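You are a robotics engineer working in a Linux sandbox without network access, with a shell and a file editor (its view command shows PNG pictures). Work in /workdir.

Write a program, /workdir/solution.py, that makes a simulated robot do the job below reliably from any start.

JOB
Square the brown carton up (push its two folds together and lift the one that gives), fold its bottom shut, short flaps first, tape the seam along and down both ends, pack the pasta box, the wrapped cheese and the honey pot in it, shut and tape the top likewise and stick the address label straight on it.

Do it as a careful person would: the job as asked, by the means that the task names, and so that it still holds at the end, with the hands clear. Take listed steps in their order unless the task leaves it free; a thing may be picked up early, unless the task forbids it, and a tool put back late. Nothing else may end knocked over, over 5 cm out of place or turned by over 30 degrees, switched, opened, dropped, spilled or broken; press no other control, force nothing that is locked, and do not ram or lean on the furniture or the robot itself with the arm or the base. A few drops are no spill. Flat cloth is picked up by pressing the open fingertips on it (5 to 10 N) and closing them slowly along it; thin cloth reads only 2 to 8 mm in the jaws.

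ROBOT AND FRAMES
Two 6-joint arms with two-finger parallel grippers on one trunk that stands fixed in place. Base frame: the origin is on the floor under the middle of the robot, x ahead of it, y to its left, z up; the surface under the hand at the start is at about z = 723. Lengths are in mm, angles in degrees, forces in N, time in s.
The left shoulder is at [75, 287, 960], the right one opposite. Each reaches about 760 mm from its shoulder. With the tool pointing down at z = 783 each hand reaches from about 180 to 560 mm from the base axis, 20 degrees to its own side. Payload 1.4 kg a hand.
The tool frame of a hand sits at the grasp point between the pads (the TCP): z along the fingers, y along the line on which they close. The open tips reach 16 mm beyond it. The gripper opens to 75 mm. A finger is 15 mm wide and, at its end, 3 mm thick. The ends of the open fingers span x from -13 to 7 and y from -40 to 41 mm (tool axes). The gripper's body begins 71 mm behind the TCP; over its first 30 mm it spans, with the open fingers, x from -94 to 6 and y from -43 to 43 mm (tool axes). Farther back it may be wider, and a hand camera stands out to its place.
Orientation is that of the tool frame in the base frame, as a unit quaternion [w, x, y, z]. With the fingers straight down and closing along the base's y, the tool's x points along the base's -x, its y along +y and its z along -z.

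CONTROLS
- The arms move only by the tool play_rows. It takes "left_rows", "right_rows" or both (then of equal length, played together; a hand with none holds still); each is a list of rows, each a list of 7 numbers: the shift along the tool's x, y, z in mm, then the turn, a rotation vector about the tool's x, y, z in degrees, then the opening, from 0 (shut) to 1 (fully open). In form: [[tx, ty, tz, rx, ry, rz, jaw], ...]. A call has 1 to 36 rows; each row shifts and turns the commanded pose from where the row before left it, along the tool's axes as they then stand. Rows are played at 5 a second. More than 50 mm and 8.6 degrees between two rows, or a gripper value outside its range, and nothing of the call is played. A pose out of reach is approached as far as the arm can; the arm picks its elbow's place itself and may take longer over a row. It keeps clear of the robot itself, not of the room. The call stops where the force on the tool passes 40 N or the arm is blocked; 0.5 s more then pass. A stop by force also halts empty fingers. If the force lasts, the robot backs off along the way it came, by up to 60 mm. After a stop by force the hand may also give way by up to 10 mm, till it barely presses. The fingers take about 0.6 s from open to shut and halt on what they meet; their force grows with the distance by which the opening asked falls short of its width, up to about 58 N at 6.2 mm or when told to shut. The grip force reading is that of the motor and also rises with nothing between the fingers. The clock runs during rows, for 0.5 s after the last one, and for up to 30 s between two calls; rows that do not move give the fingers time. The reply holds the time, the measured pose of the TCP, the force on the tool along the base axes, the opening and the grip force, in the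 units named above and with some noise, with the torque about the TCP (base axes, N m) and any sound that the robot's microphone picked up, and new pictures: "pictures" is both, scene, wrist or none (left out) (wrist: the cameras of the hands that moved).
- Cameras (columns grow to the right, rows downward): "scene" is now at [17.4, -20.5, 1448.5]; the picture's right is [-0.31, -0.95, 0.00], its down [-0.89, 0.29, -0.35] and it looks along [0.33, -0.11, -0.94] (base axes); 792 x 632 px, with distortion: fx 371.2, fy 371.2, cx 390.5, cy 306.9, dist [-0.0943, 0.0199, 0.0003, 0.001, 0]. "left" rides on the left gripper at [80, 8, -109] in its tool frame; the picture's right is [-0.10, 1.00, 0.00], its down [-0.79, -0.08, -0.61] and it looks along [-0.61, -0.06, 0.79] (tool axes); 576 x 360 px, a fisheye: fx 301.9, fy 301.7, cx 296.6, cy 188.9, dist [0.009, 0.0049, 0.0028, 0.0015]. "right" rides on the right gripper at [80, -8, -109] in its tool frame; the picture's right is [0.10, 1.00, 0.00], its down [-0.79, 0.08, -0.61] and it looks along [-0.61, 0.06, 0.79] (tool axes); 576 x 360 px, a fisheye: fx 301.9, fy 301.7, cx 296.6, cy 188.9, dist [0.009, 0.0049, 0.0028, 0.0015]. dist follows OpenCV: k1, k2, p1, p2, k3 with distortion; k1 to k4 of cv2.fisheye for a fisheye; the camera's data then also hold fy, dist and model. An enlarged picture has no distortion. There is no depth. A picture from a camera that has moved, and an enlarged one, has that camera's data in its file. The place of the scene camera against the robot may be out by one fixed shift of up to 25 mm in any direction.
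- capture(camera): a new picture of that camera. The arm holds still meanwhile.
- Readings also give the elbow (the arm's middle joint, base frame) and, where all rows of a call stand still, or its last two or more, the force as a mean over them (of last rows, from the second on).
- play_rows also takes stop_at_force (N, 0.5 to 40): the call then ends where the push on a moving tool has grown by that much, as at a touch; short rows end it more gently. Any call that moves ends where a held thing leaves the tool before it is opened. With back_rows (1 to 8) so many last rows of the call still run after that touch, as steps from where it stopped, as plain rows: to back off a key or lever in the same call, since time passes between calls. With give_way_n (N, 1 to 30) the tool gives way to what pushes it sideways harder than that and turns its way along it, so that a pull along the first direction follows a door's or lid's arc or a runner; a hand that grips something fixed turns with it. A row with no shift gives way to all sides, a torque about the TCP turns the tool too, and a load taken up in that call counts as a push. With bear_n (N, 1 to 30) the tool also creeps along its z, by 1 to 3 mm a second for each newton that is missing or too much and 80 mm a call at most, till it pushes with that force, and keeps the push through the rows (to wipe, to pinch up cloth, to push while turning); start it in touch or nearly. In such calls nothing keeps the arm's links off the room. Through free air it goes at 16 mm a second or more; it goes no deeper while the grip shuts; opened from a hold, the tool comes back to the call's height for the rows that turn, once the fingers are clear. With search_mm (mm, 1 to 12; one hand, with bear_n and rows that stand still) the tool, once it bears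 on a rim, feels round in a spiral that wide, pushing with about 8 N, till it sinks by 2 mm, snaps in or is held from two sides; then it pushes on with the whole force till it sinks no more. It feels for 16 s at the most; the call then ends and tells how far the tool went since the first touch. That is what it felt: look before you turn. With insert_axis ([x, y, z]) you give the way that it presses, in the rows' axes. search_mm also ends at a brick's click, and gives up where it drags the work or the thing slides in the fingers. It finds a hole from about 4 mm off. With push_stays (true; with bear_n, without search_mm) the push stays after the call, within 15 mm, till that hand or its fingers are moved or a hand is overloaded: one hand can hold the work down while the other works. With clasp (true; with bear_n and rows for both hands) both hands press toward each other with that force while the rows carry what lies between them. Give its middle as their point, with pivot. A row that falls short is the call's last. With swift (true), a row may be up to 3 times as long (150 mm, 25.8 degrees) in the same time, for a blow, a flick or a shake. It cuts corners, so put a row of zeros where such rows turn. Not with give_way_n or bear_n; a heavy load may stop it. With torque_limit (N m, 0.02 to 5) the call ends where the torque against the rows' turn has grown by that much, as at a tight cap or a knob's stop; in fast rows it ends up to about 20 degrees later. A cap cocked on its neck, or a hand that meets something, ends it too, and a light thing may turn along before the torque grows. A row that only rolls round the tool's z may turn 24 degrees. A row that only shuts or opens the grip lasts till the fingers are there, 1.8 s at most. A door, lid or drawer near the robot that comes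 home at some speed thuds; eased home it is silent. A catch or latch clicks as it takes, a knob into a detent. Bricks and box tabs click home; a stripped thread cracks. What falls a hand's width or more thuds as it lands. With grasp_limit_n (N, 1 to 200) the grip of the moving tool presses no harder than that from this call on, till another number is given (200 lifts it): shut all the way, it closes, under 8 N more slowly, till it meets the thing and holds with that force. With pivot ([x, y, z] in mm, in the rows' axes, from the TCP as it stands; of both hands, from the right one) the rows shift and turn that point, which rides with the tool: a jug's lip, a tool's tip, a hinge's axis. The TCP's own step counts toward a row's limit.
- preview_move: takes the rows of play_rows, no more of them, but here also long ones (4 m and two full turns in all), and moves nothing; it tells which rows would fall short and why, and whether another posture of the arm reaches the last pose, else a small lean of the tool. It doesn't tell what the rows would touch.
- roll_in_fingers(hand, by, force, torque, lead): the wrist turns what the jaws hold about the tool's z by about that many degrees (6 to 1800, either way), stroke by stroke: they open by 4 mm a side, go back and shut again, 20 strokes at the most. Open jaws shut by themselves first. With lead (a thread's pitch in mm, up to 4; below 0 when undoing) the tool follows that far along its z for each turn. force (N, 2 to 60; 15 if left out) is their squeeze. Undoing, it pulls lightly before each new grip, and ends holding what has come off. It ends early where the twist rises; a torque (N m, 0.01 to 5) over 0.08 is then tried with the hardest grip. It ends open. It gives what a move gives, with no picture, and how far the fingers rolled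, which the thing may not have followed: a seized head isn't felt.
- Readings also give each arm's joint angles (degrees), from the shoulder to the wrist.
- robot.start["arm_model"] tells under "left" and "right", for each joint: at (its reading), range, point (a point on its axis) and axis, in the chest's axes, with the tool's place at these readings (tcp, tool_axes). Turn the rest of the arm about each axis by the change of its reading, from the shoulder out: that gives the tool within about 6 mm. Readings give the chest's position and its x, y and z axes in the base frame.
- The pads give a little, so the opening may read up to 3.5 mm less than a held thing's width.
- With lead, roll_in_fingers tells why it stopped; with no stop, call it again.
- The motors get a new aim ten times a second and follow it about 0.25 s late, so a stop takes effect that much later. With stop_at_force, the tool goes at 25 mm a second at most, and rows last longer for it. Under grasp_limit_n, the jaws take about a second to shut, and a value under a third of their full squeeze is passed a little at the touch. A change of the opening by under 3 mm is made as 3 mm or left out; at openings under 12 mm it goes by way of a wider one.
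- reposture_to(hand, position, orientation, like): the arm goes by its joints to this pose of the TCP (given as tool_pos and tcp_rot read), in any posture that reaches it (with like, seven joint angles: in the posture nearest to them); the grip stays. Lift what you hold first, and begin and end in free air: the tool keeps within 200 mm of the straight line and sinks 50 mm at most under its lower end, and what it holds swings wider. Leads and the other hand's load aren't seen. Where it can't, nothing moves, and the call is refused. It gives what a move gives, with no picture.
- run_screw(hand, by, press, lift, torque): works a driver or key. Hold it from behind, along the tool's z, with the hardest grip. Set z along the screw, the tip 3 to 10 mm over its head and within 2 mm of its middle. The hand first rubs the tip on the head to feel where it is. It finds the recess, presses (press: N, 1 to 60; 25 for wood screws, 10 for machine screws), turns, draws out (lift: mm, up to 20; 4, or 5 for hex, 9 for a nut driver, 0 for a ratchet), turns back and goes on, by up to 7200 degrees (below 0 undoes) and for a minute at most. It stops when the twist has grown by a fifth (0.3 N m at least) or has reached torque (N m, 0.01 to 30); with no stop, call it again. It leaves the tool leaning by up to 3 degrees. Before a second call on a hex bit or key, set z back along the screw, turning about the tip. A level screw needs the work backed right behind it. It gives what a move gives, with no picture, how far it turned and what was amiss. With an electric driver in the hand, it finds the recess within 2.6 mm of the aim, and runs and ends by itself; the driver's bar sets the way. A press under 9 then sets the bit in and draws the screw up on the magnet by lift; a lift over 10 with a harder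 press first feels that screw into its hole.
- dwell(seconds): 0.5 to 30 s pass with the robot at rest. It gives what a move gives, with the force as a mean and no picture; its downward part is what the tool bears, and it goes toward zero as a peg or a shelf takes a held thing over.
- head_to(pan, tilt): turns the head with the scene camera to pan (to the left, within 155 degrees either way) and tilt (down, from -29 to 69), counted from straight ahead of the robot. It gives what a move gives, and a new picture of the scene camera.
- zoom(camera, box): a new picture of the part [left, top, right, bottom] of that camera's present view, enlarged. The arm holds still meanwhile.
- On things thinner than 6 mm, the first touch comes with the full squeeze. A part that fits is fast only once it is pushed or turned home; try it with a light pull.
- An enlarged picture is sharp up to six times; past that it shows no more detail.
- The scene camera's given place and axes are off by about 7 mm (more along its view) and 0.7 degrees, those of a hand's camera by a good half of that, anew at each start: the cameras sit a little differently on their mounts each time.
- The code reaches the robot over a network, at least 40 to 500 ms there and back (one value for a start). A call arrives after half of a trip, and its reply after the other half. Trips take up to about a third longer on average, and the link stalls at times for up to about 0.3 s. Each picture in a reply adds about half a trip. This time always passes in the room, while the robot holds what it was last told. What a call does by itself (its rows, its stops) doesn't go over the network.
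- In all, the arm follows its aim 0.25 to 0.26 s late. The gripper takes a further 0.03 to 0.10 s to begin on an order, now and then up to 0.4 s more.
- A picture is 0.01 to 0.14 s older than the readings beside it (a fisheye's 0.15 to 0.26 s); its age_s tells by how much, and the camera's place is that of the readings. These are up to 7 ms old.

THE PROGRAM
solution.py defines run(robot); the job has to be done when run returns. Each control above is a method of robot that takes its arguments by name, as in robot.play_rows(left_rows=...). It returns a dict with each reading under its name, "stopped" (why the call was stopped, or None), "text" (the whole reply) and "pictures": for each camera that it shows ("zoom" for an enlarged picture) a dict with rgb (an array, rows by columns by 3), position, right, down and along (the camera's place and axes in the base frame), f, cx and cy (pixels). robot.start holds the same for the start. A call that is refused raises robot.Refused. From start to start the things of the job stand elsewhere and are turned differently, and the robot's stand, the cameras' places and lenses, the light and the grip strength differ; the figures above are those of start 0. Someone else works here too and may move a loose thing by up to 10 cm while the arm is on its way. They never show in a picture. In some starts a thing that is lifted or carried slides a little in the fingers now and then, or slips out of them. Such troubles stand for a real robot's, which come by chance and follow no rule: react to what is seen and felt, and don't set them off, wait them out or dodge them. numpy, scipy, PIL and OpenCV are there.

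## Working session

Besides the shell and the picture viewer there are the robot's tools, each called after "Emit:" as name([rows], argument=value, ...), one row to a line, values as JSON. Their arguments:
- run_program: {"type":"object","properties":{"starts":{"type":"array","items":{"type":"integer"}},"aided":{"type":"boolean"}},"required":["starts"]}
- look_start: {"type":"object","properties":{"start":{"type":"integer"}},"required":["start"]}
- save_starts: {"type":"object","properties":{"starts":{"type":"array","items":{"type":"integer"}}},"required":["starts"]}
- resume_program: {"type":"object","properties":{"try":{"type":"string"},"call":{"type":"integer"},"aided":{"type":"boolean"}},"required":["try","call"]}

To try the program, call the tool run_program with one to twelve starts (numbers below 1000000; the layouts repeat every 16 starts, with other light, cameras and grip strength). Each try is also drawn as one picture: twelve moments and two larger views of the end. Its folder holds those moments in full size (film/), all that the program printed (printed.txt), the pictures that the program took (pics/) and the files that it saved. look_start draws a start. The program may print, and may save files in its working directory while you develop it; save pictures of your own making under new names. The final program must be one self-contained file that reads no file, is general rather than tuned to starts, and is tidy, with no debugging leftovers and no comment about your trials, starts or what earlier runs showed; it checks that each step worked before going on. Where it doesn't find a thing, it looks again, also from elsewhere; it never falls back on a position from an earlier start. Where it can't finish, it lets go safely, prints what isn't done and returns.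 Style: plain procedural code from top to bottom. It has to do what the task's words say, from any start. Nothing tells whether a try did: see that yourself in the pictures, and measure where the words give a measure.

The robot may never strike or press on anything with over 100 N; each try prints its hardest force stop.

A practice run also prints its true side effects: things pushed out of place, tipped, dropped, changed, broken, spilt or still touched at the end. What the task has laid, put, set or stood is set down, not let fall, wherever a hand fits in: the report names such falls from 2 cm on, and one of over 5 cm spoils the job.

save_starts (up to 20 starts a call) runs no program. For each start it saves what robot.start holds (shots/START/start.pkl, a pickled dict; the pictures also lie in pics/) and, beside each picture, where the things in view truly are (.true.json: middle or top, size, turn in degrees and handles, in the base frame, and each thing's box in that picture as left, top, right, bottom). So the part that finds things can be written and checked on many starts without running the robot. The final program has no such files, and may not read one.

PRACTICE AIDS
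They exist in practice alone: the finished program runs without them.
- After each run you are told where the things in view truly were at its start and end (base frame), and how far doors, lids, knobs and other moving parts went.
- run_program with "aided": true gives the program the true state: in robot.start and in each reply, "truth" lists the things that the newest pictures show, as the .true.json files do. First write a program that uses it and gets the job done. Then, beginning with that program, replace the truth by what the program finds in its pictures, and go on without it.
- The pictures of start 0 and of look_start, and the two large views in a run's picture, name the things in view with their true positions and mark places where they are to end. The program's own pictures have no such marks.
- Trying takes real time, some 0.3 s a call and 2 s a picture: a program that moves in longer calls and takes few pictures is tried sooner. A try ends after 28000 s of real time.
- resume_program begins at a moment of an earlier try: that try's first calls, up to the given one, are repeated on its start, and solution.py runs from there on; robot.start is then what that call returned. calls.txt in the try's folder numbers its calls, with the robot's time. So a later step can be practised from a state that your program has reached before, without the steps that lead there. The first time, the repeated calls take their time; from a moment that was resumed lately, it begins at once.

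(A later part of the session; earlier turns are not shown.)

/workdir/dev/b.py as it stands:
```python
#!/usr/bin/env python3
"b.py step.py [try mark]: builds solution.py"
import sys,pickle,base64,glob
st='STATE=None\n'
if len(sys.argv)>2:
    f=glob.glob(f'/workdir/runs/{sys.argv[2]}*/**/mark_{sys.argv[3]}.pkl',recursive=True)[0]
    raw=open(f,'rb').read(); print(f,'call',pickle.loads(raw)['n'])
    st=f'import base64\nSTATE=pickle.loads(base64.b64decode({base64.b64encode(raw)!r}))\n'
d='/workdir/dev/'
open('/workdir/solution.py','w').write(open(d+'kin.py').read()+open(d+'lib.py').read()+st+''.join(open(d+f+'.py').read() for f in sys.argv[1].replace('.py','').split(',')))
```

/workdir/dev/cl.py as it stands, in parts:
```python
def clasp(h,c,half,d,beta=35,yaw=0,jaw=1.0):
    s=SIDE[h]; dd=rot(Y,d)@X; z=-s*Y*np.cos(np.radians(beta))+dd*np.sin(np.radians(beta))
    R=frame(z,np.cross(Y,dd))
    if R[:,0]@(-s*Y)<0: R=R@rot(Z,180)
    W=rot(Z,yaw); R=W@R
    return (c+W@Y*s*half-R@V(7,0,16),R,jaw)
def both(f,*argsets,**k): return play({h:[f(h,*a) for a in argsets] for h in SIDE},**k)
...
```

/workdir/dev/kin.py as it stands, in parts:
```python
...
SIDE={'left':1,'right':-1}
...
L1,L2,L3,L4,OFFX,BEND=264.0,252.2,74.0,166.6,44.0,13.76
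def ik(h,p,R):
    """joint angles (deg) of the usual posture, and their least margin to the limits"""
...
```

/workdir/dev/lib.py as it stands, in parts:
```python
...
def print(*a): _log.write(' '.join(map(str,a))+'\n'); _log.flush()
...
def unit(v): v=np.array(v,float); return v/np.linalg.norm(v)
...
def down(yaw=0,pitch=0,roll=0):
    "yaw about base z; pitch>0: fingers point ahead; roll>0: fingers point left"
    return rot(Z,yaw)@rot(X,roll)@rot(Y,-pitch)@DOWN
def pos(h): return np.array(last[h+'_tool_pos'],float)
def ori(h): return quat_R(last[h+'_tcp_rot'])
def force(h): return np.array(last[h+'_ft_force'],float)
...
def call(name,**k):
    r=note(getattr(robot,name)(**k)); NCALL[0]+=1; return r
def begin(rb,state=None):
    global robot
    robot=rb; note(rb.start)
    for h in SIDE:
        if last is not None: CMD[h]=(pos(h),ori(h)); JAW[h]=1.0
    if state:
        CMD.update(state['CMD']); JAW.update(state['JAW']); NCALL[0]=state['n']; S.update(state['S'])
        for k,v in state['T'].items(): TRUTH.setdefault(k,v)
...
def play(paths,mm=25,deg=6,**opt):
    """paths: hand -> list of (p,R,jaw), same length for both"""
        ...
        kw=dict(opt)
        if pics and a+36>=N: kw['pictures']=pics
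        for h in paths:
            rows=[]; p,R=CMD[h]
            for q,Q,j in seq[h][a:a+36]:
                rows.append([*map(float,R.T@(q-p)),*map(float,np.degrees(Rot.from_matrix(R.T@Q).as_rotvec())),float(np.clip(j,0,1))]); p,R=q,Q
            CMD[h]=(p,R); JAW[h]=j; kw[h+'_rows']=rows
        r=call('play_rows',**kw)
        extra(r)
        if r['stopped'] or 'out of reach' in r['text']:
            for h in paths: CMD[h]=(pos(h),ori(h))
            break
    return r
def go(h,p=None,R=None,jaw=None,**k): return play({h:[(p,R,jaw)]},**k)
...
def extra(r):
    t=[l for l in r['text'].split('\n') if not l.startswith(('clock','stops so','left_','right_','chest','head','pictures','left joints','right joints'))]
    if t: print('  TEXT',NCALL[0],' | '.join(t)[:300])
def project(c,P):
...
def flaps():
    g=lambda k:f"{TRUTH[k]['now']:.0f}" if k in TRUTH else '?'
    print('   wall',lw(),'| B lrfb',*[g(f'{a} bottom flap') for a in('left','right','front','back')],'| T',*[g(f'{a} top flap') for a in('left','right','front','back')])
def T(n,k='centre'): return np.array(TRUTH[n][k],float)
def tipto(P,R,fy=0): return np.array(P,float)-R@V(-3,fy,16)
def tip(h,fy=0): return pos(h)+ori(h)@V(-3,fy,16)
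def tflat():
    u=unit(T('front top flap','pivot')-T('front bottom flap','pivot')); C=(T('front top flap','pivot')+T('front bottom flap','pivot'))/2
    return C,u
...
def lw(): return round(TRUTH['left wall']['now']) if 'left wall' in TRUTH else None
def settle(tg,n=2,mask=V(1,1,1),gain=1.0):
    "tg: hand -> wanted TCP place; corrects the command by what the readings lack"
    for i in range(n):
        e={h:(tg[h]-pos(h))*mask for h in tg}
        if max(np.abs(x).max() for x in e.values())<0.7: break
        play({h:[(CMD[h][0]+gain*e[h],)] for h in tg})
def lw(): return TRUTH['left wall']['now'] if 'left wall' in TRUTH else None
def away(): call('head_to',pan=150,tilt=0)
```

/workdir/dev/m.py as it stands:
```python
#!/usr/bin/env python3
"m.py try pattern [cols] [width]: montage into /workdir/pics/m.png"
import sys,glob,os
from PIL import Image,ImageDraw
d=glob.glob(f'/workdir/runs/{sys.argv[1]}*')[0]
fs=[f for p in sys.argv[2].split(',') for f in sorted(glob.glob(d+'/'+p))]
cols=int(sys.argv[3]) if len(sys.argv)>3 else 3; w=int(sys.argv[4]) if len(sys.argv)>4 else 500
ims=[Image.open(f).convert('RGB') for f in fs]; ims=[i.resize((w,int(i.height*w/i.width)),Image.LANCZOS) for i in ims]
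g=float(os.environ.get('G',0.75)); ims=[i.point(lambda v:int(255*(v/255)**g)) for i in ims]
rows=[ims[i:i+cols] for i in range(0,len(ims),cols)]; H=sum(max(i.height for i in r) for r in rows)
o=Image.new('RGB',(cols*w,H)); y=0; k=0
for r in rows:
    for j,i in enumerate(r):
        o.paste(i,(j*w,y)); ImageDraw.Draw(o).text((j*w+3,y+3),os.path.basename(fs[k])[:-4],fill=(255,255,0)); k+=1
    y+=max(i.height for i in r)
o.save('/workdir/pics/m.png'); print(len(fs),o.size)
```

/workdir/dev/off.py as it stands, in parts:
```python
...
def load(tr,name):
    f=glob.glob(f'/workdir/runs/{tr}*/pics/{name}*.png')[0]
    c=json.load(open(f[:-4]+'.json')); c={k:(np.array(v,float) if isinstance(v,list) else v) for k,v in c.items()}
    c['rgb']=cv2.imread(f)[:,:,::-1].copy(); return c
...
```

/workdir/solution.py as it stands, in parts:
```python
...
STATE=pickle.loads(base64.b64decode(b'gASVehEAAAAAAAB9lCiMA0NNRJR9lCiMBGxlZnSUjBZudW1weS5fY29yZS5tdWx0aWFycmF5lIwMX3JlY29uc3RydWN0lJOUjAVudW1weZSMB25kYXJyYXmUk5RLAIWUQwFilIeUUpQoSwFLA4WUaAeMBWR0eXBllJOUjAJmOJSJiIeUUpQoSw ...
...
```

```bash
cd /workdir; cat runs/031*/log.txt; python3 dev/m.py 031 'a*.png' 3 520
```

```text
[451. 147. 806.] [452.  14. 887.]
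hold #159 l p [462.5 120.8 901.1] d [-1.8 -5.2  3.9] dR [-1.2  0.4 -0.3] F [ 6.3 -3.6  8.9] gap 0.0
[ 407. -101.  790.]
20 [335.4 -86.2 793.3] [-5.8 -9.   5. ] {'lb': -1.2, 'rb': 2.1, 'bb': 4.2, 'fb': 1.2} 89.0 [402.  36. 725.]
45 [347.7 -64.4 790.5] [-10.1  -9.6   8.4] {'lb': -1.2, 'rb': 2.7, 'bb': 3.6, 'fb': 1.1} 97.2 [412.  42. 725.]
70 [372.9 -51.7 791.9] [-4.4 -6.5  3.9] {'lb': -1.2, 'rb': 7.4, 'bb': 1.7, 'fb': 0.8} 100.5 [415.  48. 725.]
90 [393.2 -47.3 793. ] [-3.6 -7.6  2.9] {'lb': -1.2, 'rb': 4.5, 'bb': 1.6, 'fb': 0.7} 102.2 [419.  54. 725.]
100 [408.  -40.6 798.8] [-1.5 -5.1  3.7] {'lb': -1.2, 'rb': 2.2, 'bb': 1.6, 'fb': 0.7} 104.6 [421.  61. 725.]
110 [417.7 -44.5 796.5] [-2.3 -4.7  3.2] {'lb': -1.2, 'rb': 2.4, 'bb': 1.6, 'fb': 0.7} 105.5 [422.  63. 725.]
120 [428.7 -46.3 796.2] [-3.4 -3.8  2.9] {'lb': -1.2, 'rb': 2.3, 'bb': 1.6, 'fb': 0.7} 106.1 [424.  67. 725.]
135 [439.7 -62.4 793.9] [-3.8 -2.1  3.7] {'lb': -1.2, 'rb': 1.5, 'bb': 1.6, 'fb': 0.7} 104.6 [424.  67. 725.]
100 [406.4 -46.6 791.4] [ 4.2  3.5 -3.8] {'lb': -1.2, 'rb': 1.5, 'bb': 1.6, 'fb': 0.7} 104.6 [424.  67. 725.]
70 [374.5 -49.4 792.1] [ 2.2  2.3 -3.6] {'lb': -1.2, 'rb': 1.5, 'bb': 1.6, 'fb': 0.7} 104.6 [424.  67. 725.]
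45 [351.9 -62.9 793.2] [ 2.3  4.4 -4.5] {'lb': -1.2, 'rb': 1.5, 'bb': 1.6, 'fb': 0.7} 104.6 [424.  67. 725.]
10 [333.9 -95.5 792.3] [ 2.5  2.7 -4.8] {'lb': -1.2, 'rb': 1.5, 'bb': 1.6, 'fb': 0.7} 104.6 [424.  67. 725.]
-20 [ 340.3 -125.2  795.2] [ 2.5  2.4 -4.7] {'lb': -1.2, 'rb': 1.4, 'bb': 1.6, 'fb': 0.7} 104.6 [424.  67. 725.]
{'lb': -1.2, 'rb': 1.4, 'bb': 1.6, 'fb': 0.7}
[427. 117. 883.]
  !! reach right [365.1 117.  924.4] [52.5 67.1 13.8 93.  97.9 52.1] -11.8
  !! arms -27 at row 11 of 12 call 178
  TEXT 178 right hand out of reach, approached as far as the arm can: row 10 (row 10: the arm would meet the other arm; short by 8.0 mm and 2.0 degrees) | the right forearm leant on something, up to 13 N
  !! reach right [363. 117. 877.] [52.7 71.9 13.8 88.3 97.9 52.3] -2.9
  !! arms -18 at row 10 of 11 call 179
  TEXT 179 right hand out of reach, approached as far as the arm can: row 1 (row 1: the arm would meet the other arm; short by 7.0 mm and 1.0 degrees) | the right forearm leant on something, up to 12 N
20 [358.   60.1 927. ] [ -8.  -12.    0.6] {'lb': -1.2, 'rb': 1.4, 'bb': 1.6, 'fb': 0.7} 106.1 [424.  67. 725.]
  !! arms -24 at row 13 of 14 call 180
  TEXT 180 right hand out of reach, approached as far as the arm can: row 1 (row 1: the arm would meet the other arm; short by 6.0 mm and 1.0 degrees) | the right forearm leant on something, up to 10 N
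45 [357.6  60.1 926.2] [-1.7 -5.6  4.1] {'lb': -1.2, 'rb': 1.4, 'bb': 1.6, 'fb': 0.7} 106.2 [424.  67. 725.]
  !! arms -13 at row 13 of 17 call 181
  TEXT 181 right hand out of reach, approached as far as the arm can: row 14 (row 14: the arm would meet the other arm; short by 7.0 mm and 2.0 degrees) | the right forearm leant on something, up to 13 N
70 [401.2 115.  857.8] [ 1.  -1.9  8.7] {'lb': -1.7, 'rb': 1.3, 'bb': 5.1, 'fb': 0.7} 133.6 [459.  41. 725.]
  !! arms -13 at row 1 of 6 call 182
  TEXT 182 right hand out of reach, approached as far as the arm can: row 1 (row 1: the arm would meet the other arm; short by 8.0 mm and 3.0 degrees) | the right forearm leant on something, up to 10 N
90 [402.5 115.4 858. ] [ 0.9 -0.8  8.3] {'lb': -1.7, 'rb': 1.3, 'bb': 4.9, 'fb': 0.7} 133.8 [459.  41. 725.]
  !! arms -13 at row 2 of 7 call 183
  TEXT 183 right hand out of reach, approached as far as the arm can: row 1 (row 1: the arm would meet the other arm; short by 7.0 mm and 3.0 degrees) | the right forearm leant on something, up to 10 N
100 [402.6 115.4 858. ] [ 1.  -1.6  9.3] {'lb': -1.7, 'rb': 1.3, 'bb': 4.9, 'fb': 0.7} 133.8 [459.  41. 725.]
  !! arms -13 at row 2 of 8 call 184
  TEXT 184 right hand out of reach, approached as far as the arm can: row 1 (row 1: the arm would meet the other arm; short by 8.0 mm and 3.0 degrees) | the right forearm leant on something, up to 8 N
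110 [402.6 115.4 857.9] [ 1.5 -1.9  8.1] {'lb': -1.7, 'rb': 1.3, 'bb': 4.9, 'fb': 0.7} 133.9 [459.  41. 725.]
  !! arms -13 at row 1 of 4 call 187
  TEXT 187 right hand out of reach, approached as far as the arm can: row 1 (row 1: the arm would meet the other arm; short by 12.0 mm and 4.0 degrees) | the right forearm leant on something, up to 8 N
90 [402.6 115.5 857.9] [ 0.8 -1.8  8.1] {'lb': -1.7, 'rb': 1.3, 'bb': 4.9, 'fb': 0.7} 133.9 [459.  41. 725.]
  !! arms -12 at row 0 of 3 call 188
  TEXT 188 right hand out of reach, approached as far as the arm can: row 1 (row 1: the arm would meet the other arm; short by 12.0 mm and 3.0 degrees) | the right forearm leant on something, up to 8 N
70 [402.6 115.5 857.8] [ 0.8 -1.4  7.8] {'lb': -1.7, 'rb': 1.3, 'bb': 4.9, 'fb': 0.7} 133.9 [459.  41. 725.]
  !! arms -24 at row 2 of 3 call 189
  TEXT 189 right hand out of reach, approached as far as the arm can: row 1 (row 1: the arm would meet the other arm; short by 8.0 mm and 5.0 degrees) | the right forearm leant on something, up to 8 N
45 [402.6 115.5 857.8] [ 0.5 -1.2  8. ] {'lb': -1.7, 'rb': 1.3, 'bb': 4.9, 'fb': 0.7} 133.9 [459.  41. 725.]
  !! reach right [360.2 117.  887.5] [53.  70.7 13.8 89.4 98.  52.5] -3.8
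  !! arms -22 at row 2 of 6 call 190
  TEXT 190 right hand out of reach, approached as far as the arm can: row 1 (row 1: the arm would meet the other arm; short by 5.0 mm and 6.0 degrees) | the right forearm leant on something, up to 8 N
10 [402.6 115.5 857.8] [ 2.3 -1.9  7.9] {'lb': -1.7, 'rb': 1.3, 'bb': 4.9, 'fb': 0.7} 133.9 [459.  41. 725.]
  !! reach right [365.1 117.  924.4] [52.5 67.1 13.8 93.  97.9 52.1] -11.8
  !! arms -32 at row 4 of 6 call 191
  TEXT 191 right hand out of reach, approached as far as the arm can: row 2 (row 2: the arm would meet the other arm; short by 8.0 mm and 4.0 degrees) | the right forearm leant on something, up to 8 N
-25 [392.9 103.5 860.1] [ -5.6 -10.5  -0.1] {'lb': -1.1, 'rb': 0.5, 'bb': 3.8, 'fb': 1.9} 131.6 [454.  40. 725.]
3 (1560, 414)
```

View /workdir/pics/m.png

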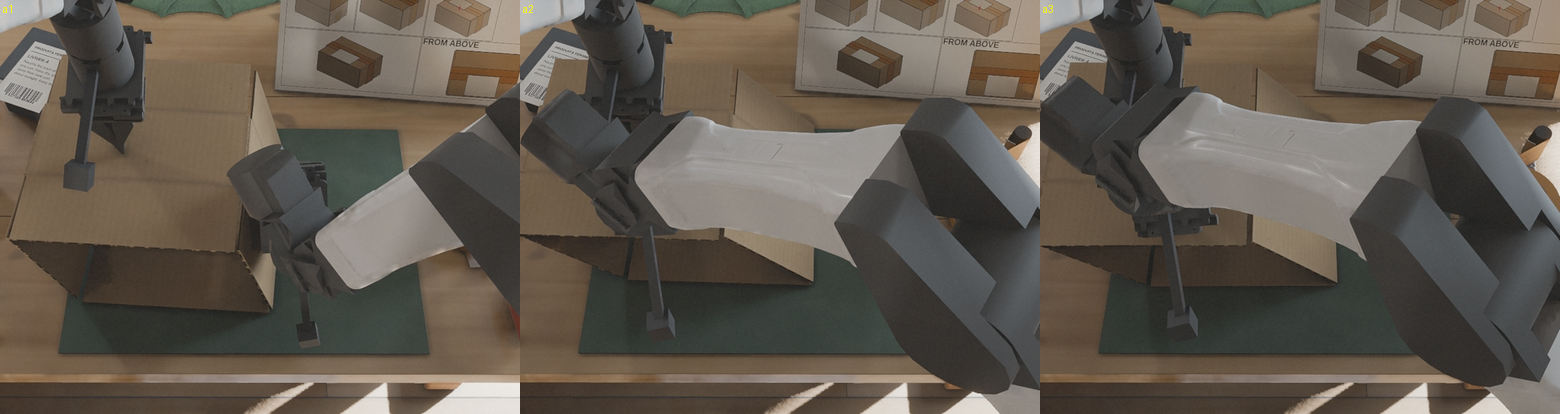

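```bash
cd /workdir; cat > dev/t17.py <<'E'
def run(rb):
    begin(rb,STATE)
    def st(k): print(k,pos('left'),pos('right'),force('left'),force('right'),lw(),T('left wall'),T('right wall'),T('left bottom flap')-T('left wall'))
    for t,(jaw,H,beta) in enumerate(((1.0,106,35),(0.0,106,35),(1.0,106,20))):
        c=(T('left wall')+T('right wall'))/2; print('trial',t,c,jaw,beta); c[2]=826
        f=lambda h,c,half,d: clasp(h,c,half,d,beta,0,jaw)
        if t==0: both(f,(c+Z*90,170,50),(c+Z*10,150,25),(c,135,25),mm=20)
        else: both(f,(c,140,25),mm=10)
        both(f,(c,H,25),mm=4); st('clasp')
        for dz in (8,16,24):
            both(f,(c-Z*dz,H,25),mm=4); st(f'down{dz}')
        both(f,(c-Z*24,140,25),mm=6)
    away()
E
python3 dev/b.py cl,t17 020 end
```

```text
/workdir/runs/020_start10/mark_end.pkl call 155
```

Emit:
resume_program(try="020_start10", call=155, aided=true)

```text
start 10: the program ran to its end; ended at 352 s after 19 calls; force stops 1, the hardest at 40 N; side effects: parcel right is still touched; picture: runs/032_start10/film.png
truly, at the start (base frame, mm): pasta box middle [517.0, 396.0, 750.0], turned 133.0 degrees; brown carton inside top [407.0, 114.0, 806.0], turned -91.0 degrees; wrapped cheese middle [321.0, 364.0, 740.0], turned 144.0 degrees; honey pot middle [398.0, -456.0, 751.0], turned 46.0 degrees; address label middle [665.0, 279.0, 795.0], turned -112.0 degrees; brown carton back bottom flap middle [356.0, -45.0, 734.0], turned to 0.0 degrees (shut 90.0, open 0.0); brown carton front bottom flap middle [360.0, 115.0, 725.0], turned to 0.0 degrees (shut 90.0, open 0.0); brown carton back wall middle [448.0, -47.0, 734.0], turned to 178.0 degrees (shut 90.0, open 0.0); brown carton left bottom flap middle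 [365.0, 155.0, 731.0], turned to 0.0 degrees (shut 90.0, open 0.0); brown carton left wall middle [452.0, 153.0, 731.0], turned to 2.0 degrees (shut 90.0, open 0.0); brown carton back top flap middle [539.0, -50.0, 734.0], turned to 0.0 degrees (shut 90.0, open 0.0); brown carton front top flap middle [543.0, 110.0, 725.0], turned to 0.0 degrees (shut 90.0, open 0.0); brown carton left top flap middle [540.0, 150.0, 731.0], turned to 0.0 degrees (shut 90.0, open 0.0); red tape gun middle [443.0, -330.0, 749.0], turned 4.0 degrees
truly, at the end (base frame, mm): brown carton middle [477.0, 14.0, 725.0], turned -86.0 degrees; pasta box middle [517.0, 396.0, 750.0], turned 133.0 degrees; wrapped cheese middle [321.0, 364.0, 740.0], turned 144.0 degrees; brown carton right wall middle [487.0, -116.0, 806.0], turned to 83.8 degrees (shut 90.0, open 0.0); brown carton left wall middle [469.0, 127.0, 806.0], turned to 83.8 degrees (shut 90.0, open 0.0); brown carton right bottom flap middle [400.0, -123.0, 806.0], turned to -0.1 degrees (shut 90.0, open 0.0); brown carton left bottom flap middle [382.0, 121.0, 807.0], turned to -1.2 degrees (shut 90.0, open 0.0); brown carton left top flap middle [556.0, 133.0, 806.0], turned to 0.7 degrees (shut 90.0, open 0.0); brown carton right top flap middle [574.0, -110.0, 806.0], turned to -0.1 degrees (shut 90.0, open 0.0); brown carton back wall middle [479.0, -3.0, 888.0], turned to 96.2 degrees (shut 90.0, open 0.0); brown carton back bottom flap middle [388.0, -10.0, 887.0], turned to 0.1 degrees (shut 90.0, open 0.0); brown carton front bottom flap middle [386.0, 7.0, 726.0], turned to 1.1 degrees (shut 90.0, open 0.0); brown carton back top flap middle [570.0, 4.0, 888.0], turned to 0.0 degrees (shut 90.0, open 0.0); brown carton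 front top flap middle [569.0, 21.0, 725.0], turned to 0.1 degrees (shut 90.0, open 0.0); red tape gun middle [443.0, -332.0, 749.0], turned 3.0 degrees; label feeder middle [689.0, 269.0, 757.0], turned -112.0 degrees
truly, parts that move: brown carton back bottom flap turns from 90 (shut) to 0 (open) degrees: 0 at the start, 0 to 0.1 on the way, 0.1 at the end; brown carton front bottom flap turns from 90 (shut) to 0 (open) degrees: 0 at the start, 0 to 1.2 on the way, 1.1 at the end; brown carton back wall turns from 90 (shut) to 0 (open) degrees: 178 at the start, 89.9 to 178 on the way, 96.2 at the end; brown carton left bottom flap turns from 90 (shut) to 0 (open) degrees: 0 at the start, -1.2 to 0 on the way, -1.2 at the end; brown carton left wall turns from 90 (shut) to 0 (open) degrees: 2 at the start, 2 to 90.1 on the way, 83.8 at the end; brown carton back top flap turns from 90 (shut) to 0 (open) degrees: 0 at the start, 0 to 0 on the way, 0 at the end; brown carton front top flap turns from 90 (shut) to 0 (open) degrees: 0 at the start, 0 to 0.1 on the way, 0.1 at the end; brown carton left top flap turns from 90 (shut) to 0 (open) degrees: 0 at the start, 0 to 0.7 on the way, 0.7 at the end
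```

```bash
cd /workdir; cat runs/032*/log.txt
```

```text
trial 0 [452.5  25.  806. ] 1.0 35
clasp [455.7 157.7 826.7] [ 446.5 -109.6  834.2] [-2.2 20.   3.2] [ -0.9 -21.6   4.8] 90.1 [462. 144. 807.] [ 465. -100.  807.] [-88.  -1.   0.]
down8 [459.2 157.9 825.6] [ 447.2 -108.7  833.3] [-8.2 21.6 12.2] [ -7.5 -25.2  14.2] 90.1 [467. 144. 807.] [ 467. -100.  807.] [-88.   0.   0.]
down16 [459.3 157.6 824.5] [ 446.9 -109.3  832.5] [-10.2  25.6  16.1] [ -7.5 -29.9  17.6] 89.6 [467. 143. 807.] [ 467. -101.  807.] [-87.   1.   0.]
  TEXT 160 stopped in row 2 (right hand): the force on the tool passed its limit at 40 N (the readings are from after the stop); the commanded pose is now the measured one
down24 [460.8 160.3 826. ] [ 447.9 -113.2  834.2] [ 0.3  9.2 -0.5] [  0.4 -10.8  -0.1] 89.0 [467. 142. 807.] [ 467. -101.  807.] [-87.   1.   0.]
trial 1 [467.   12.5 806. ] 0.0 35
clasp [462.1 133.5 824. ] [ 462.5 -109.2  822.3] [-2.5  3.3  3.2] [-0.3 -3.   2.4] 54.6 [468. 128. 804.] [ 482. -110.  848.] [-87.  -3.   4.]
down8 [462.9 132.8 818.4] [ 460.9 -108.5  814.4] [-2.4  2.9  6.2] [-2.2 -3.7  3.9] 52.8 [469. 130. 798.] [ 480. -110.  837.] [-87.  -3.   1.]
down16 [462.8 132.6 810.9] [ 461.2 -107.7  806.8] [-2.5  0.5  6.5] [-2.3 -2.7  3.9] 50.9 [469. 127. 797.] [ 479. -113.  833.] [-87.  -3.   0.]
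down24 [462.3 132.9 803.5] [ 461.3 -107.9  798.6] [-1.7  1.3  6.8] [-2.7 -2.3  4.3] 49.6 [469. 125. 795.] [ 479. -116.  826.] [-87.  -3.   1.]
trial 2 [474.5  13.5 796. ] 1.0 20
clasp [471.9 146.  826. ] [ 476.3 -117.9  827.5] [-3.7 26.4  5.3] [ -0.6 -25.8   7.5] 87.9 [469. 133. 807.] [ 488. -110.  807.] [-88.  -6.   0.]
down8 [472.8 146.  824.6] [ 476.8 -118.8  826.2] [-4.6 24.8 10.3] [ -0.7 -25.   12.8] 87.4 [469. 132. 807.] [ 488. -111.  807.] [-88.  -6.   0.]
down16 [473.  145.6 823.5] [ 476.3 -118.9  824.5] [-4.7 24.6 15.1] [ -1.1 -26.5  15.6] 86.8 [469. 131. 807.] [ 488. -112.  806.] [-88.  -6.   0.]
down24 [473.4 145.4 822.1] [ 476.2 -119.2  821.7] [-2.5 23.3 20.2] [  1.3 -25.7  17.6] 86.5 [469. 131. 807.] [ 488. -112.  806.] [-87.  -6.   0.]
```

```bash
cd /workdir; cat >> dev/kin.py <<'E'
def fk(h,q):
    s=SIDE[h]; az=np.radians(-s*q[0]); er=np.array([np.cos(az),np.sin(az),0]); up=np.array([0,0,1.]); n=np.cross(up,er)
    d=lambda a:np.sin(np.radians(a))*er+np.cos(np.radians(a))*up
    pitch=q[1]+q[2]+q[3]; w=np.array([60,300*s,960.])+20*er+L1*d(q[1])+L2*d(q[1]+q[2]-BEND)+L3*d(pitch); a5=d(pitch-90)
    q5=np.radians(90-s*(q[4]-90)); q6=np.radians(-s*q[5]); z=np.sin(q5)*d(pitch)+np.cos(q5)*n
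    x=-a5*np.cos(q6)+np.cross(z,-a5)*np.sin(q6)
    return w+OFFX*x+L4*z,np.column_stack([x,np.cross(z,x),z])
def jac(h,q):
    "6x6: TCP shift (m) and turn (rad) per radian of each joint"
    p,R=fk(h,q); J=np.zeros((6,6))
    for i in range(6):
        p1,R1=fk(h,q+0.01*np.eye(6)[i]); J[:,i]=np.r_[(p1-p)/1000,Rot.from_matrix(R1@R.T).as_rotvec()]/np.radians(0.01)
    return J
KJ=np.array([350,350,350,40,11,11.])
def lean(h,p,R,F,at=None,M=(0,0,0)):
    "commanded pose at which the hand, standing at p,R, pushes with F (N) at the point at"
    q,_=ik(h,p,R); F=np.array(F,float); M=np.array(M,float)+(0 if at is None else np.cross((at-p)/1000,F))
    return fk(h,q+np.degrees(jac(h,q).T@np.r_[F,M]/KJ))
def hand_points(h,jaw):
    prof=np.array([(16,-9,7,3),(0,-17,7,6),(-25,-36,8,12),(-45,-60,8,21),(-62,-94,8,27),(-71,-94,8,27)],float)[::-1]; g=jaw*37.5; P=[]
    for z in (16,11,6,0,-8,-16,-25,-35,-45,-53,-62,-71):
        a,b,t=[np.interp(z,prof[:,0],prof[:,k]) for k in (1,2,3)]
        P+=[(x,k*(g+y),z) for k in(-1,1) for y in(0,t) for x in np.linspace(a,b,int((b-a)/12)+2)]
    P+=[(x,y,z) for x in np.linspace(-94,6,8) for y in np.linspace(-43,43,7) for z in(-71,-86,-101)]
    P+=[(-44+30*np.cos(a),30*np.sin(a),z) for a in np.arange(0,6.28,0.52) for z in range(-110,-201,-15)]
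    P+=[(85+x,8*SIDE[h]+y,-122+z) for x in(-15,15) for y in(-15,15) for z in(-15,15)]+[(x,4*SIDE[h],-128) for x in range(-10,75,12)]
    return np.array(P,float)
def box_dist(P,box):
    c,A,half=box; d=np.abs((P-c)@A)-half
    return np.linalg.norm(np.maximum(d,0),axis=1)+np.minimum(d.max(1),0)
E
cat >> dev/lib.py <<'E'
REC=[]
def rec():
    for h in SIDE: REC.append((h,CMD[h],last[h+'_joint angles'],pos(h),ori(h),force(h),last[h+'_wrist_torque']))
def dump(): pickle.dump(REC,open('rec.pkl','wb'))
def tilt_of(h,v): return round(float(np.degrees(np.arcsin(ori(h)[:,2]@v))),1)
E
sed -i 's/^        extra(r)$/        extra(r)\n        if not (r["stopped"] or "out of reach" in r["text"]): rec()/' dev/lib.py
cat > dev/t18.py <<'E'
def run(rb):
    begin(rb,STATE)
    call('head_to',pan=0,tilt=60)
    C,u=tflat(); v=np.cross(Z,u); C[2]=723; yaw=np.degrees(np.arctan2(u[1],u[0]))
    def L(a,z,rl=22): R=down(yaw,0,-rl); return (tipto(C+v*a+Z*z-u*10,R),R,0)
    def Rr(a,z,rr=2): R=down(yaw,0,rr); return (tipto(C+v*a+Z*z-u*10,R),R,0)
    play({'left':[L(132,120),L(132,15)],'right':[Rr(-291,120),Rr(-291,15)]})
    play({'left':[L(132,-9)],'right':[Rr(-291,-6)]},mm=8); zl,zr=tip('left')[2]-723,tip('right')[2]-723; print('touch',zl,zr,force('left'),force('right'))
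    go('right',*Rr(-291,zr+8),mm=8); settle({'right':Rr(-291,zr+4)[0]},2,Z); dz=CMD['right'][0][2]-pos('right')[2]
    def st(k): print(k,'tips',(tip('left')-C)@v,(tip('right')-C)@v,tip('right')[2]-723,'tilt',tilt_of('left',v),tilt_of('right',v),'F',force('left')@v,force('right'),'ang',lw(),(tflat()[0]-C)@v,T('back wall')[2])
    go('right',Rr(-268,zr+4)[0]+Z*dz,mm=5); st('in')
    for F in (8,15,22,28):
        pl,Rl=pos('left'),L(0,0)[1]; a=(tip('right')-C)@v; p,R,_=Rr(a,zr+4)
        al=(tip('left')-C)@v; pl,Rl,_=L(al,zl)
        r=play({'right':[(*lean('right',p+Z*dz,R,v*F,p-Z*10),0)],'left':[(*lean('left',pl,Rl,-v*F*0.85-Z*6,pl-Z*14),0)]},mm=5); st(f'F{F}')
        if r['stopped']: break
        p0=CMD['right'][0]
        if F>10:
            go('right',p0+Z*25,mm=5); st('  up')
            if lw()>4: break
            go('right',p0,mm=8)
    dump(); away()
E
python3 dev/b.py t18
```

```text
(no output)
```

Emit:
run_program(starts=[1], aided=true)

```text
start 1: the program ran to its end; ended at 29 s after 18 calls; force stops 1, the hardest at 42 N; side effects: parcel is still touched; parcel back is still touched; picture: runs/033_start1/film.png
truly, at the start (base frame, mm): brown carton middle [347.0, -33.0, 725.0], turned -71.0 degrees; pasta box middle [466.0, 378.0, 750.0], turned -25.0 degrees; brown carton inside top [305.0, -48.0, 806.0], turned -71.0 degrees; wrapped cheese middle [313.0, 285.0, 740.0], turned -74.0 degrees; honey pot middle [277.0, -519.0, 751.0], turned 102.0 degrees; address label middle [634.0, 184.0, 795.0], turned -87.0 degrees; brown carton front bottom flap middle [261.0, -63.0, 725.0], turned to 0.0 degrees (shut 90.0, open 0.0); brown carton back bottom flap middle [314.0, -214.0, 734.0], turned to 0.0 degrees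 (shut 90.0, open 0.0); brown carton back wall middle [400.0, -184.0, 734.0], turned to 178.0 degrees (shut 90.0, open 0.0); brown carton left bottom flap middle [251.0, -24.0, 731.0], turned to 0.0 degrees (shut 90.0, open 0.0); brown carton left wall middle [334.0, 5.0, 731.0], turned to 2.0 degrees (shut 90.0, open 0.0); brown carton front top flap middle [433.0, -3.0, 725.0], turned to 0.0 degrees (shut 90.0, open 0.0); brown carton back top flap middle [486.0, -154.0, 734.0], turned to 0.0 degrees (shut 90.0, open 0.0); brown carton left top flap middle [416.0, 34.0, 731.0], turned to 0.0 degrees (shut 90.0, open 0.0); red tape gun middle [406.0, -376.0, 749.0], turned 0.0 degrees; label feeder middle [660.0, 185.0, 757.0], turned -87.0 degrees
truly, at the end (base frame, mm): brown carton middle [349.0, -15.0, 726.0], turned -66.0 degrees; pasta box middle [466.0, 378.0, 750.0], turned -25.0 degrees; brown carton inside top [309.0, -34.0, 808.0], turned -66.0 degrees; wrapped cheese middle [313.0, 285.0, 740.0], turned -74.0 degrees; honey pot middle [277.0, -519.0, 751.0], turned 102.0 degrees; address label middle [634.0, 184.0, 795.0], turned -87.0 degrees; brown carton left wall middle [332.0, 22.0, 734.0], turned to 2.0 degrees (shut 90.0, open 0.0); brown carton right bottom flap middle [351.0, -233.0, 728.0], turned to -0.0 degrees (shut 90.0, open 0.0); brown carton left bottom flap middle [252.0, -14.0, 734.0], turned to 0.0 degrees (shut 90.0, open 0.0); brown carton back wall middle [414.0, -161.0, 734.0], turned to 178.0 degrees (shut 90.0, open 0.0); brown carton left top flap middle [412.0, 58.0, 733.0], turned to 0.0 degrees (shut 90.0, open 0.0); brown carton back bottom flap middle [331.0, -198.0, 735.0], turned to 0.0 degrees (shut 90.0, open 0.0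); brown carton front bottom flap middle [265.0, -52.0, 727.0], turned to -0.0 degrees (shut 90.0, open 0.0); red tape gun middle [399.0, -439.0, 749.0], turned -3.0 degrees; brown carton back top flap middle [498.0, -123.0, 734.0], turned to 0.0 degrees (shut 90.0, open 0.0); brown carton front top flap middle [432.0, 23.0, 726.0], turned to 0.2 degrees (shut 90.0, open 0.0)
truly, parts that move: brown carton front bottom flap turns from 90 (shut) to 0 (open) degrees: 0 at the start, 0 to 0 on the way, -0 at the end; brown carton back bottom flap turns from 90 (shut) to 0 (open) degrees: 0 at the start, 0 to 0 on the way, 0 at the end; brown carton back wall turns from 90 (shut) to 0 (open) degrees: 178 at the start, 178 to 178 on the way, 178 at the end; brown carton left bottom flap turns from 90 (shut) to 0 (open) degrees: 0 at the start, 0 to 0 on the way, 0 at the end; brown carton left wall turns from 90 (shut) to 0 (open) degrees: 2 at the start, 2 to 2 on the way, 2 at the end; brown carton front top flap turns from 90 (shut) to 0 (open) degrees: 0 at the start, 0 to 0.2 on the way, 0.2 at the end; brown carton back top flap turns from 90 (shut) to 0 (open) degrees: 0 at the start, 0 to 0 on the way, 0 at the end; brown carton left top flap turns from 90 (shut) to 0 (open) degrees: 0 at the start, 0 to 0 on the way, 0 at the end
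```

```bash
cd /workdir; cat runs/033*/log.txt; cat > dev/fitk.py <<'E'
import sys,glob,pickle
exec(open('/workdir/dev/kin.py').read())
np.set_printoptions(precision=2,suppress=True,linewidth=200)
D=[];Tq=[]
for t in sys.argv[1:]:
  for f in glob.glob(f'/workdir/runs/{t}*/rec.pkl'):
    for h,(p,R),qj,pm,Rm,F,M in pickle.load(open(f,'rb')):
        qc=ik(h,p,R)[0]; q=ik(h,pm,Rm)[0]; D.append(np.radians(qc-q)); Tq.append(-jac(h,q).T@np.r_[F,M])
D=np.array(D);Tq=np.array(Tq)
for i in range(6):
    k,b=np.polyfit(D[:,i],Tq[:,i],1); print(i+1,'k',round(k,1),'b',round(b,2),'res',np.std(Tq[:,i]-k*D[:,i]-b).round(2),'range',np.degrees([D[:,i].min(),D[:,i].max()]))
E
python3 dev/fitk.py 033
```

```text
  TEXT 3 stopped in row 3 (left hand): the force on the tool passed its limit at 42 N (the readings are from after the stop); the commanded pose is now the measured one
touch -0.3731849312671329 -2.593753361767199 [-1.5  1.3  4.2] [ 2.7  0.6 -0.5]
in tips 132.86602094939036 -272.9341997892552 -0.9330429215888216 tilt -22.5 1.2 F 1.8322316689070968 [ 6.9 -3.1 -2.9] ang 2.0 8.846949269481748 734.0
F8 tips 132.43459986421607 -270.7147573942233 -0.8661836811855892 tilt -22.1 2.9 F 3.428806531523892 [ 3.3 -4.2 -0.8] ang 2.0 9.455729352398361 734.0
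F15 tips 131.3622716280964 -267.51102183399144 -1.0433513911229966 tilt -22.2 3.3 F 9.648182410868774 [  4.7 -13.3   0.3] ang 2.0 9.927042964978964 734.0
  up tips 131.67208404001383 -266.1805209407475 20.79887826314814 tilt -22.0 3.8 F 8.721265639460254 [  6.5 -11.8  -3.2] ang 2.0 10.50636594710929 748.0
F22 tips 131.6786024964394 -263.1718552238914 -0.6391253869581988 tilt -21.7 4.1 F 10.859851156544744 [  7.9 -20.2   1.6] ang 2.0 11.920306784851102 734.0
  up tips 131.75188075003544 -262.0541513015105 20.058360570884474 tilt -21.7 4.2 F 11.979220986423677 [  7.7 -19.3  -3. ] ang 2.0 12.83347690922602 748.0
F28 tips 132.33960905944392 -258.7884103979476 -0.7292173154613693 tilt -21.5 4.5 F 14.449689839033674 [ 11.9 -27.4   5.6] ang 2.0 14.109951276631822 734.0
  up tips 133.88248864001199 -257.06737336790246 21.12263164732815 tilt -21.1 4.6 F 14.85423402316536 [ 10.2 -23.6  -2.8] ang 2.0 15.661358584709642 749.0
1 k 299.2 b 0.55 res 0.87 range [-0.26  1.87]
2 k 176.4 b 0.7 res 0.73 range [-0.47  1.47]
3 k 213.0 b 0.19 res 1.02 range [-0.72  1.05]
4 k 12.2 b 0.27 res 0.59 range [-8.14  8.72]
5 k 12.9 b 0.04 res 0.21 range [-20.77   2.55]
6 k 9.7 b 0.01 res 0.07 range [-1.02  7.67]
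```

```bash
cd /workdir; sed -i 's/^KJ=.*/KJ=np.array([300,200,210,12.5,12.9,9.7])/' dev/kin.py
cat >> dev/lib.py <<'E'
def touch(h,d,dist,f=8,mm=2.5):
    r=go(h,CMD[h][0]+unit(d)*dist,mm=mm,stop_at_force=f); return bool(r['stopped'])
E
sed -i "s/    if t: print('  TEXT'/    if t and 'touch' not in t[0][:60]+S.get('q',''): print('  TEXT'/" dev/lib.py
cat > dev/t19.py <<'E'
def run(rb):
    begin(rb,STATE)
    call('head_to',pan=0,tilt=60)
    C,u=tflat(); v=np.cross(Z,u); C[2]=723; yaw=np.degrees(np.arctan2(u[1],u[0]))
    RL,RR=down(yaw,0,-25),down(yaw,0,15)
    def L(a,z): return (tipto(C+v*a+Z*z-u*0,RL),RL,0)
    def Rr(a,z): return (tipto(C+v*a+Z*z-u*0,RR,-37.5),RR,1)
    rt=lambda:tip('right',-37.5)-C
    play({'left':[L(132,120),L(132,25),L(132,12)],'right':[Rr(-292,120),Rr(-292,25),Rr(-292,12)]})
    touch('left',-Z,30); touch('right',-Z,30); zl,zr=tip('left')[2]-723,rt()[2]; al=(tip('left')-C)@v
    print('touch',zl,zr,force('left'),force('right'))
    def st(k): print(k,'l %.1f %.1f r %.1f %.1f'%((tip('left')-C)@v,tip('left')[2]-723-zl,rt()@v,rt()[2]-zr),'tilt',tilt_of('left',v),tilt_of('right',v),'F %.0f'%(force('left')@v),force('right'),'ang',lw(),((tflat()[0]-C)@np.column_stack([u,v,Z])),T('back wall')[2])
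    def push(F,a,z,**k):
        p,R,j=Rr(a,z); pl=L(al,zl)[0]
        return play({'right':[(*lean('right',p,R,v*F,C+v*a+Z*z),j)],'left':[(*lean('left',pl,RL,-v*F*0.8-Z*(5+F*0.3),C+v*al),0)]},**k)
    go('right',*Rr(-292,zr+12),mm=8); push(6,-264,zr+9,mm=5); st('in'); a=rt()@v
    for hgt in (6,7.5,9,10.5,12,13.5):
        push(0,a-7,zr+hgt,mm=8); settle({'right':Rr(a-7,zr+hgt)[0]},3,Z); dz=CMD['right'][0][2]-pos('right')[2]
        push(7,a,zr+hgt+dz,mm=5); st(f'h{hgt}'); a=rt()@v
        r=push(29,a+5,zr+hgt+dz,mm=8); st('  F')
        if r['stopped']: continue
        push(29,a+5,zr+hgt+dz+22,mm=5); st('  up')
        if lw()>4: break
        push(10,a,zr+hgt+dz,mm=8)
    dump(); away()
E
python3 dev/b.py t19
```

```text
(no output)
```

Emit:
run_program(starts=[2,10], aided=true)

```text
start 2: the program ran to its end; ended at 74 s after 46 calls; force stops 0; side effects: none; picture: runs/034_start2/film.png
truly, at the start (base frame, mm): pasta box middle [483.0, 317.0, 750.0], turned 14.0 degrees; brown carton inside top [503.0, 112.0, 806.0], turned -116.0 degrees; wrapped cheese middle [380.0, 429.0, 740.0], turned -72.0 degrees; honey pot middle [539.0, -402.0, 751.0], turned 1.0 degrees; address label middle [729.0, 291.0, 795.0], turned -79.0 degrees; brown carton right bottom flap middle [378.0, -50.0, 728.0], turned to -0.0 degrees (shut 90.0, open 0.0); brown carton back bottom flap middle [392.0, -12.0, 734.0], turned to 0.0 degrees (shut 90.0, open 0.0); brown carton left bottom flap middle [482.0, 166.0, 731.0], turned to 0.0 degrees (shut 90.0, open 0.0); brown carton back wall middle [474.0, -52.0, 734.0], turned to 178.0 degrees (shut 90.0, open 0.0); brown carton front bottom flap middle [461.0, 132.0, 725.0], turned to 0.0 degrees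 (shut 90.0, open 0.0); brown carton left wall middle [561.0, 128.0, 731.0], turned to 2.0 degrees (shut 90.0, open 0.0); brown carton back top flap middle [556.0, -91.0, 734.0], turned to 0.0 degrees (shut 90.0, open 0.0); red tape gun middle [519.0, -293.0, 749.0], turned -1.0 degrees; brown carton left top flap middle [639.0, 90.0, 731.0], turned to 0.0 degrees (shut 90.0, open 0.0); brown carton front top flap middle [626.0, 53.0, 725.0], turned to 0.0 degrees (shut 90.0, open 0.0)
truly, at the end (base frame, mm): pasta box middle [483.0, 317.0, 750.0], turned 14.0 degrees; brown carton inside top [503.0, 112.0, 806.0], turned -116.0 degrees; wrapped cheese middle [380.0, 429.0, 740.0], turned -72.0 degrees; honey pot middle [539.0, -402.0, 751.0], turned 1.0 degrees; address label middle [729.0, 291.0, 795.0], turned -79.0 degrees; brown carton left bottom flap middle [482.0, 166.0, 731.0], turned to 0.0 degrees (shut 90.0, open 0.0); brown carton front bottom flap middle [461.0, 132.0, 725.0], turned to 0.0 degrees (shut 90.0, open 0.0); brown carton left wall middle [561.0, 128.0, 731.0], turned to 2.0 degrees (shut 90.0, open 0.0); brown carton front top flap middle [626.0, 53.0, 725.0], turned to 0.0 degrees (shut 90.0, open 0.0); brown carton back wall middle [474.0, -52.0, 734.0], turned to 178.0 degrees (shut 90.0, open 0.0); brown carton left top flap middle [639.0, 90.0, 731.0], turned to 0.0 degrees (shut 90.0, open 0.0); brown carton back bottom flap middle [392.0, -12.0, 734.0], turned to 0.0 degrees (shut 90.0, open 0.0); brown carton back top flap middle [556.0, -91.0, 734.0], turned to 0.0 degrees (shut 90.0, open 0.0); brown carton right bottom flap middle [378.0, -50.0, 728.0], turned to -0.0 degrees (shut 90.0, open 0.0); label feeder middle [755.0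, 295.0, 757.0], turned -79.0 degrees; red tape gun middle [519.0, -293.0, 749.0], turned -1.0 degrees
truly, parts that move: brown carton right bottom flap turns from 90 (shut) to 0 (open) degrees: -0 at the start, -0 to -0 on the way, -0 at the end; brown carton back bottom flap turns from 90 (shut) to 0 (open) degrees: 0 at the start, 0 to 0 on the way, 0 at the end; brown carton left bottom flap turns from 90 (shut) to 0 (open) degrees: 0 at the start, 0 to 0 on the way, 0 at the end; brown carton back wall turns from 90 (shut) to 0 (open) degrees: 178 at the start, 178 to 178 on the way, 178 at the end; brown carton front bottom flap turns from 90 (shut) to 0 (open) degrees: 0 at the start, 0 to 0 on the way, 0 at the end; brown carton left wall turns from 90 (shut) to 0 (open) degrees: 2 at the start, 2 to 2 on the way, 2 at the end; brown carton back top flap turns from 90 (shut) to 0 (open) degrees: 0 at the start, 0 to 0 on the way, 0 at the end; brown carton left top flap turns from 90 (shut) to 0 (open) degrees: 0 at the start, 0 to 0 on the way, 0 at the end

start 10: the program ran to its end; ended at 98 s after 55 calls; force stops 0; side effects: parcel back is still touched; picture: runs/034_start10/film.png
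truly, at the start (base frame, mm): pasta box middle [517.0, 396.0, 750.0], turned 133.0 degrees; brown carton inside top [407.0, 114.0, 806.0], turned -91.0 degrees; wrapped cheese middle [321.0, 364.0, 740.0], turned 144.0 degrees; honey pot middle [398.0, -456.0, 751.0], turned 46.0 degrees; address label middle [665.0, 279.0, 795.0], turned -112.0 degrees; brown carton back bottom flap middle [356.0, -45.0, 734.0], turned to 0.0 degrees (shut 90.0, open 0.0); brown carton front bottom flap middle [360.0, 115.0, 725.0], turned to 0.0 degrees (shut 90.0, open 0.0); brown carton back wall middle [448.0, -47.0, 734.0], turned to 178.0 degrees (shut 90.0, open 0.0); brown carton left bottom flap middle [365.0, 155.0, 731.0], turned to 0.0 degrees (shut 90.0, open 0.0); brown carton left wall middle [452.0, 153.0, 731.0], turned to 2.0 degrees (shut 90.0, open 0.0); brown carton back top flap middle [539.0, -50.0, 734.0], turned to 0.0 degrees (shut 90.0, open 0.0); brown carton front top flap middle [543.0, 110.0, 725.0], turned to 0.0 degrees (shut 90.0, open 0.0); brown carton left top flap middle [540.0, 150.0, 731.0], turned to 0.0 degrees (shut 90.0, open 0.0); red tape gun middle [443.0, -330.0, 749.0], turned 4.0 degrees
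truly, at the end (base frame, mm): pasta box middle [517.0, 396.0, 750.0], turned 133.0 degrees; brown carton inside top [397.0, 54.0, 806.0], turned -92.0 degrees; wrapped cheese middle [321.0, 364.0, 740.0], turned 144.0 degrees; honey pot middle [398.0, -456.0, 751.0], turned 46.0 degrees; address label middle [665.0, 279.0, 795.0], turned -112.0 degrees; brown carton left wall middle [443.0, 92.0, 731.0], turned to 2.0 degrees (shut 90.0, open 0.0); brown carton front top flap middle [533.0, 49.0, 725.0], turned to 0.0 degrees (shut 90.0, open 0.0); brown carton left top flap middle [530.0, 89.0, 731.0], turned to 0.1 degrees (shut 90.0, open 0.0); brown carton front bottom flap middle [350.0, 55.0, 725.0], turned to 0.0 degrees (shut 90.0, open 0.0); brown carton back wall middle [436.0, -108.0, 734.0], turned to 178.0 degrees (shut 90.0, open 0.0); brown carton left bottom flap middle [356.0, 95.0, 731.0], turned to 0.1 degrees (shut 90.0, open 0.0); brown carton back top flap middle [527.0, -111.0, 734.0], turned to 0.0 degrees (shut 90.0, open 0.0); brown carton back bottom flap middle [345.0, -105.0, 734.0], turned to 0.0 degrees (shut 90.0, open 0.0); label feeder middle [689.0, 269.0, 757.0], turned -112.0 degrees; red tape gun middle [443.0, -330.0, 749.0], turned 4.0 degrees; carton leaflet middle [788.0, -275.0, 853.0], turned -95.0 degrees
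truly, parts that move: brown carton back bottom flap turns from 90 (shut) to 0 (open) degrees: 0 at the start, 0 to 0 on the way, 0 at the end; brown carton front bottom flap turns from 90 (shut) to 0 (open) degrees: 0 at the start, 0 to 0 on the way, 0 at the end; brown carton back wall turns from 90 (shut) to 0 (open) degrees: 178 at the start, 178 to 178 on the way, 178 at the end; brown carton left bottom flap turns from 90 (shut) to 0 (open) degrees: 0 at the start, 0 to 0.1 on the way, 0.1 at the end; brown carton left wall turns from 90 (shut) to 0 (open) degrees: 2 at the start, 2 to 2 on the way, 2 at the end; brown carton back top flap turns from 90 (shut) to 0 (open) degrees: 0 at the start, 0 to 0 on the way, 0 at the end; brown carton front top flap turns from 90 (shut) to 0 (open) degrees: 0 at the start, 0 to 0 on the way, 0 at the end; brown carton left top flap turns from 90 (shut) to 0 (open) degrees: 0 at the start, 0 to 0.1 on the way, 0.1 at the end
```

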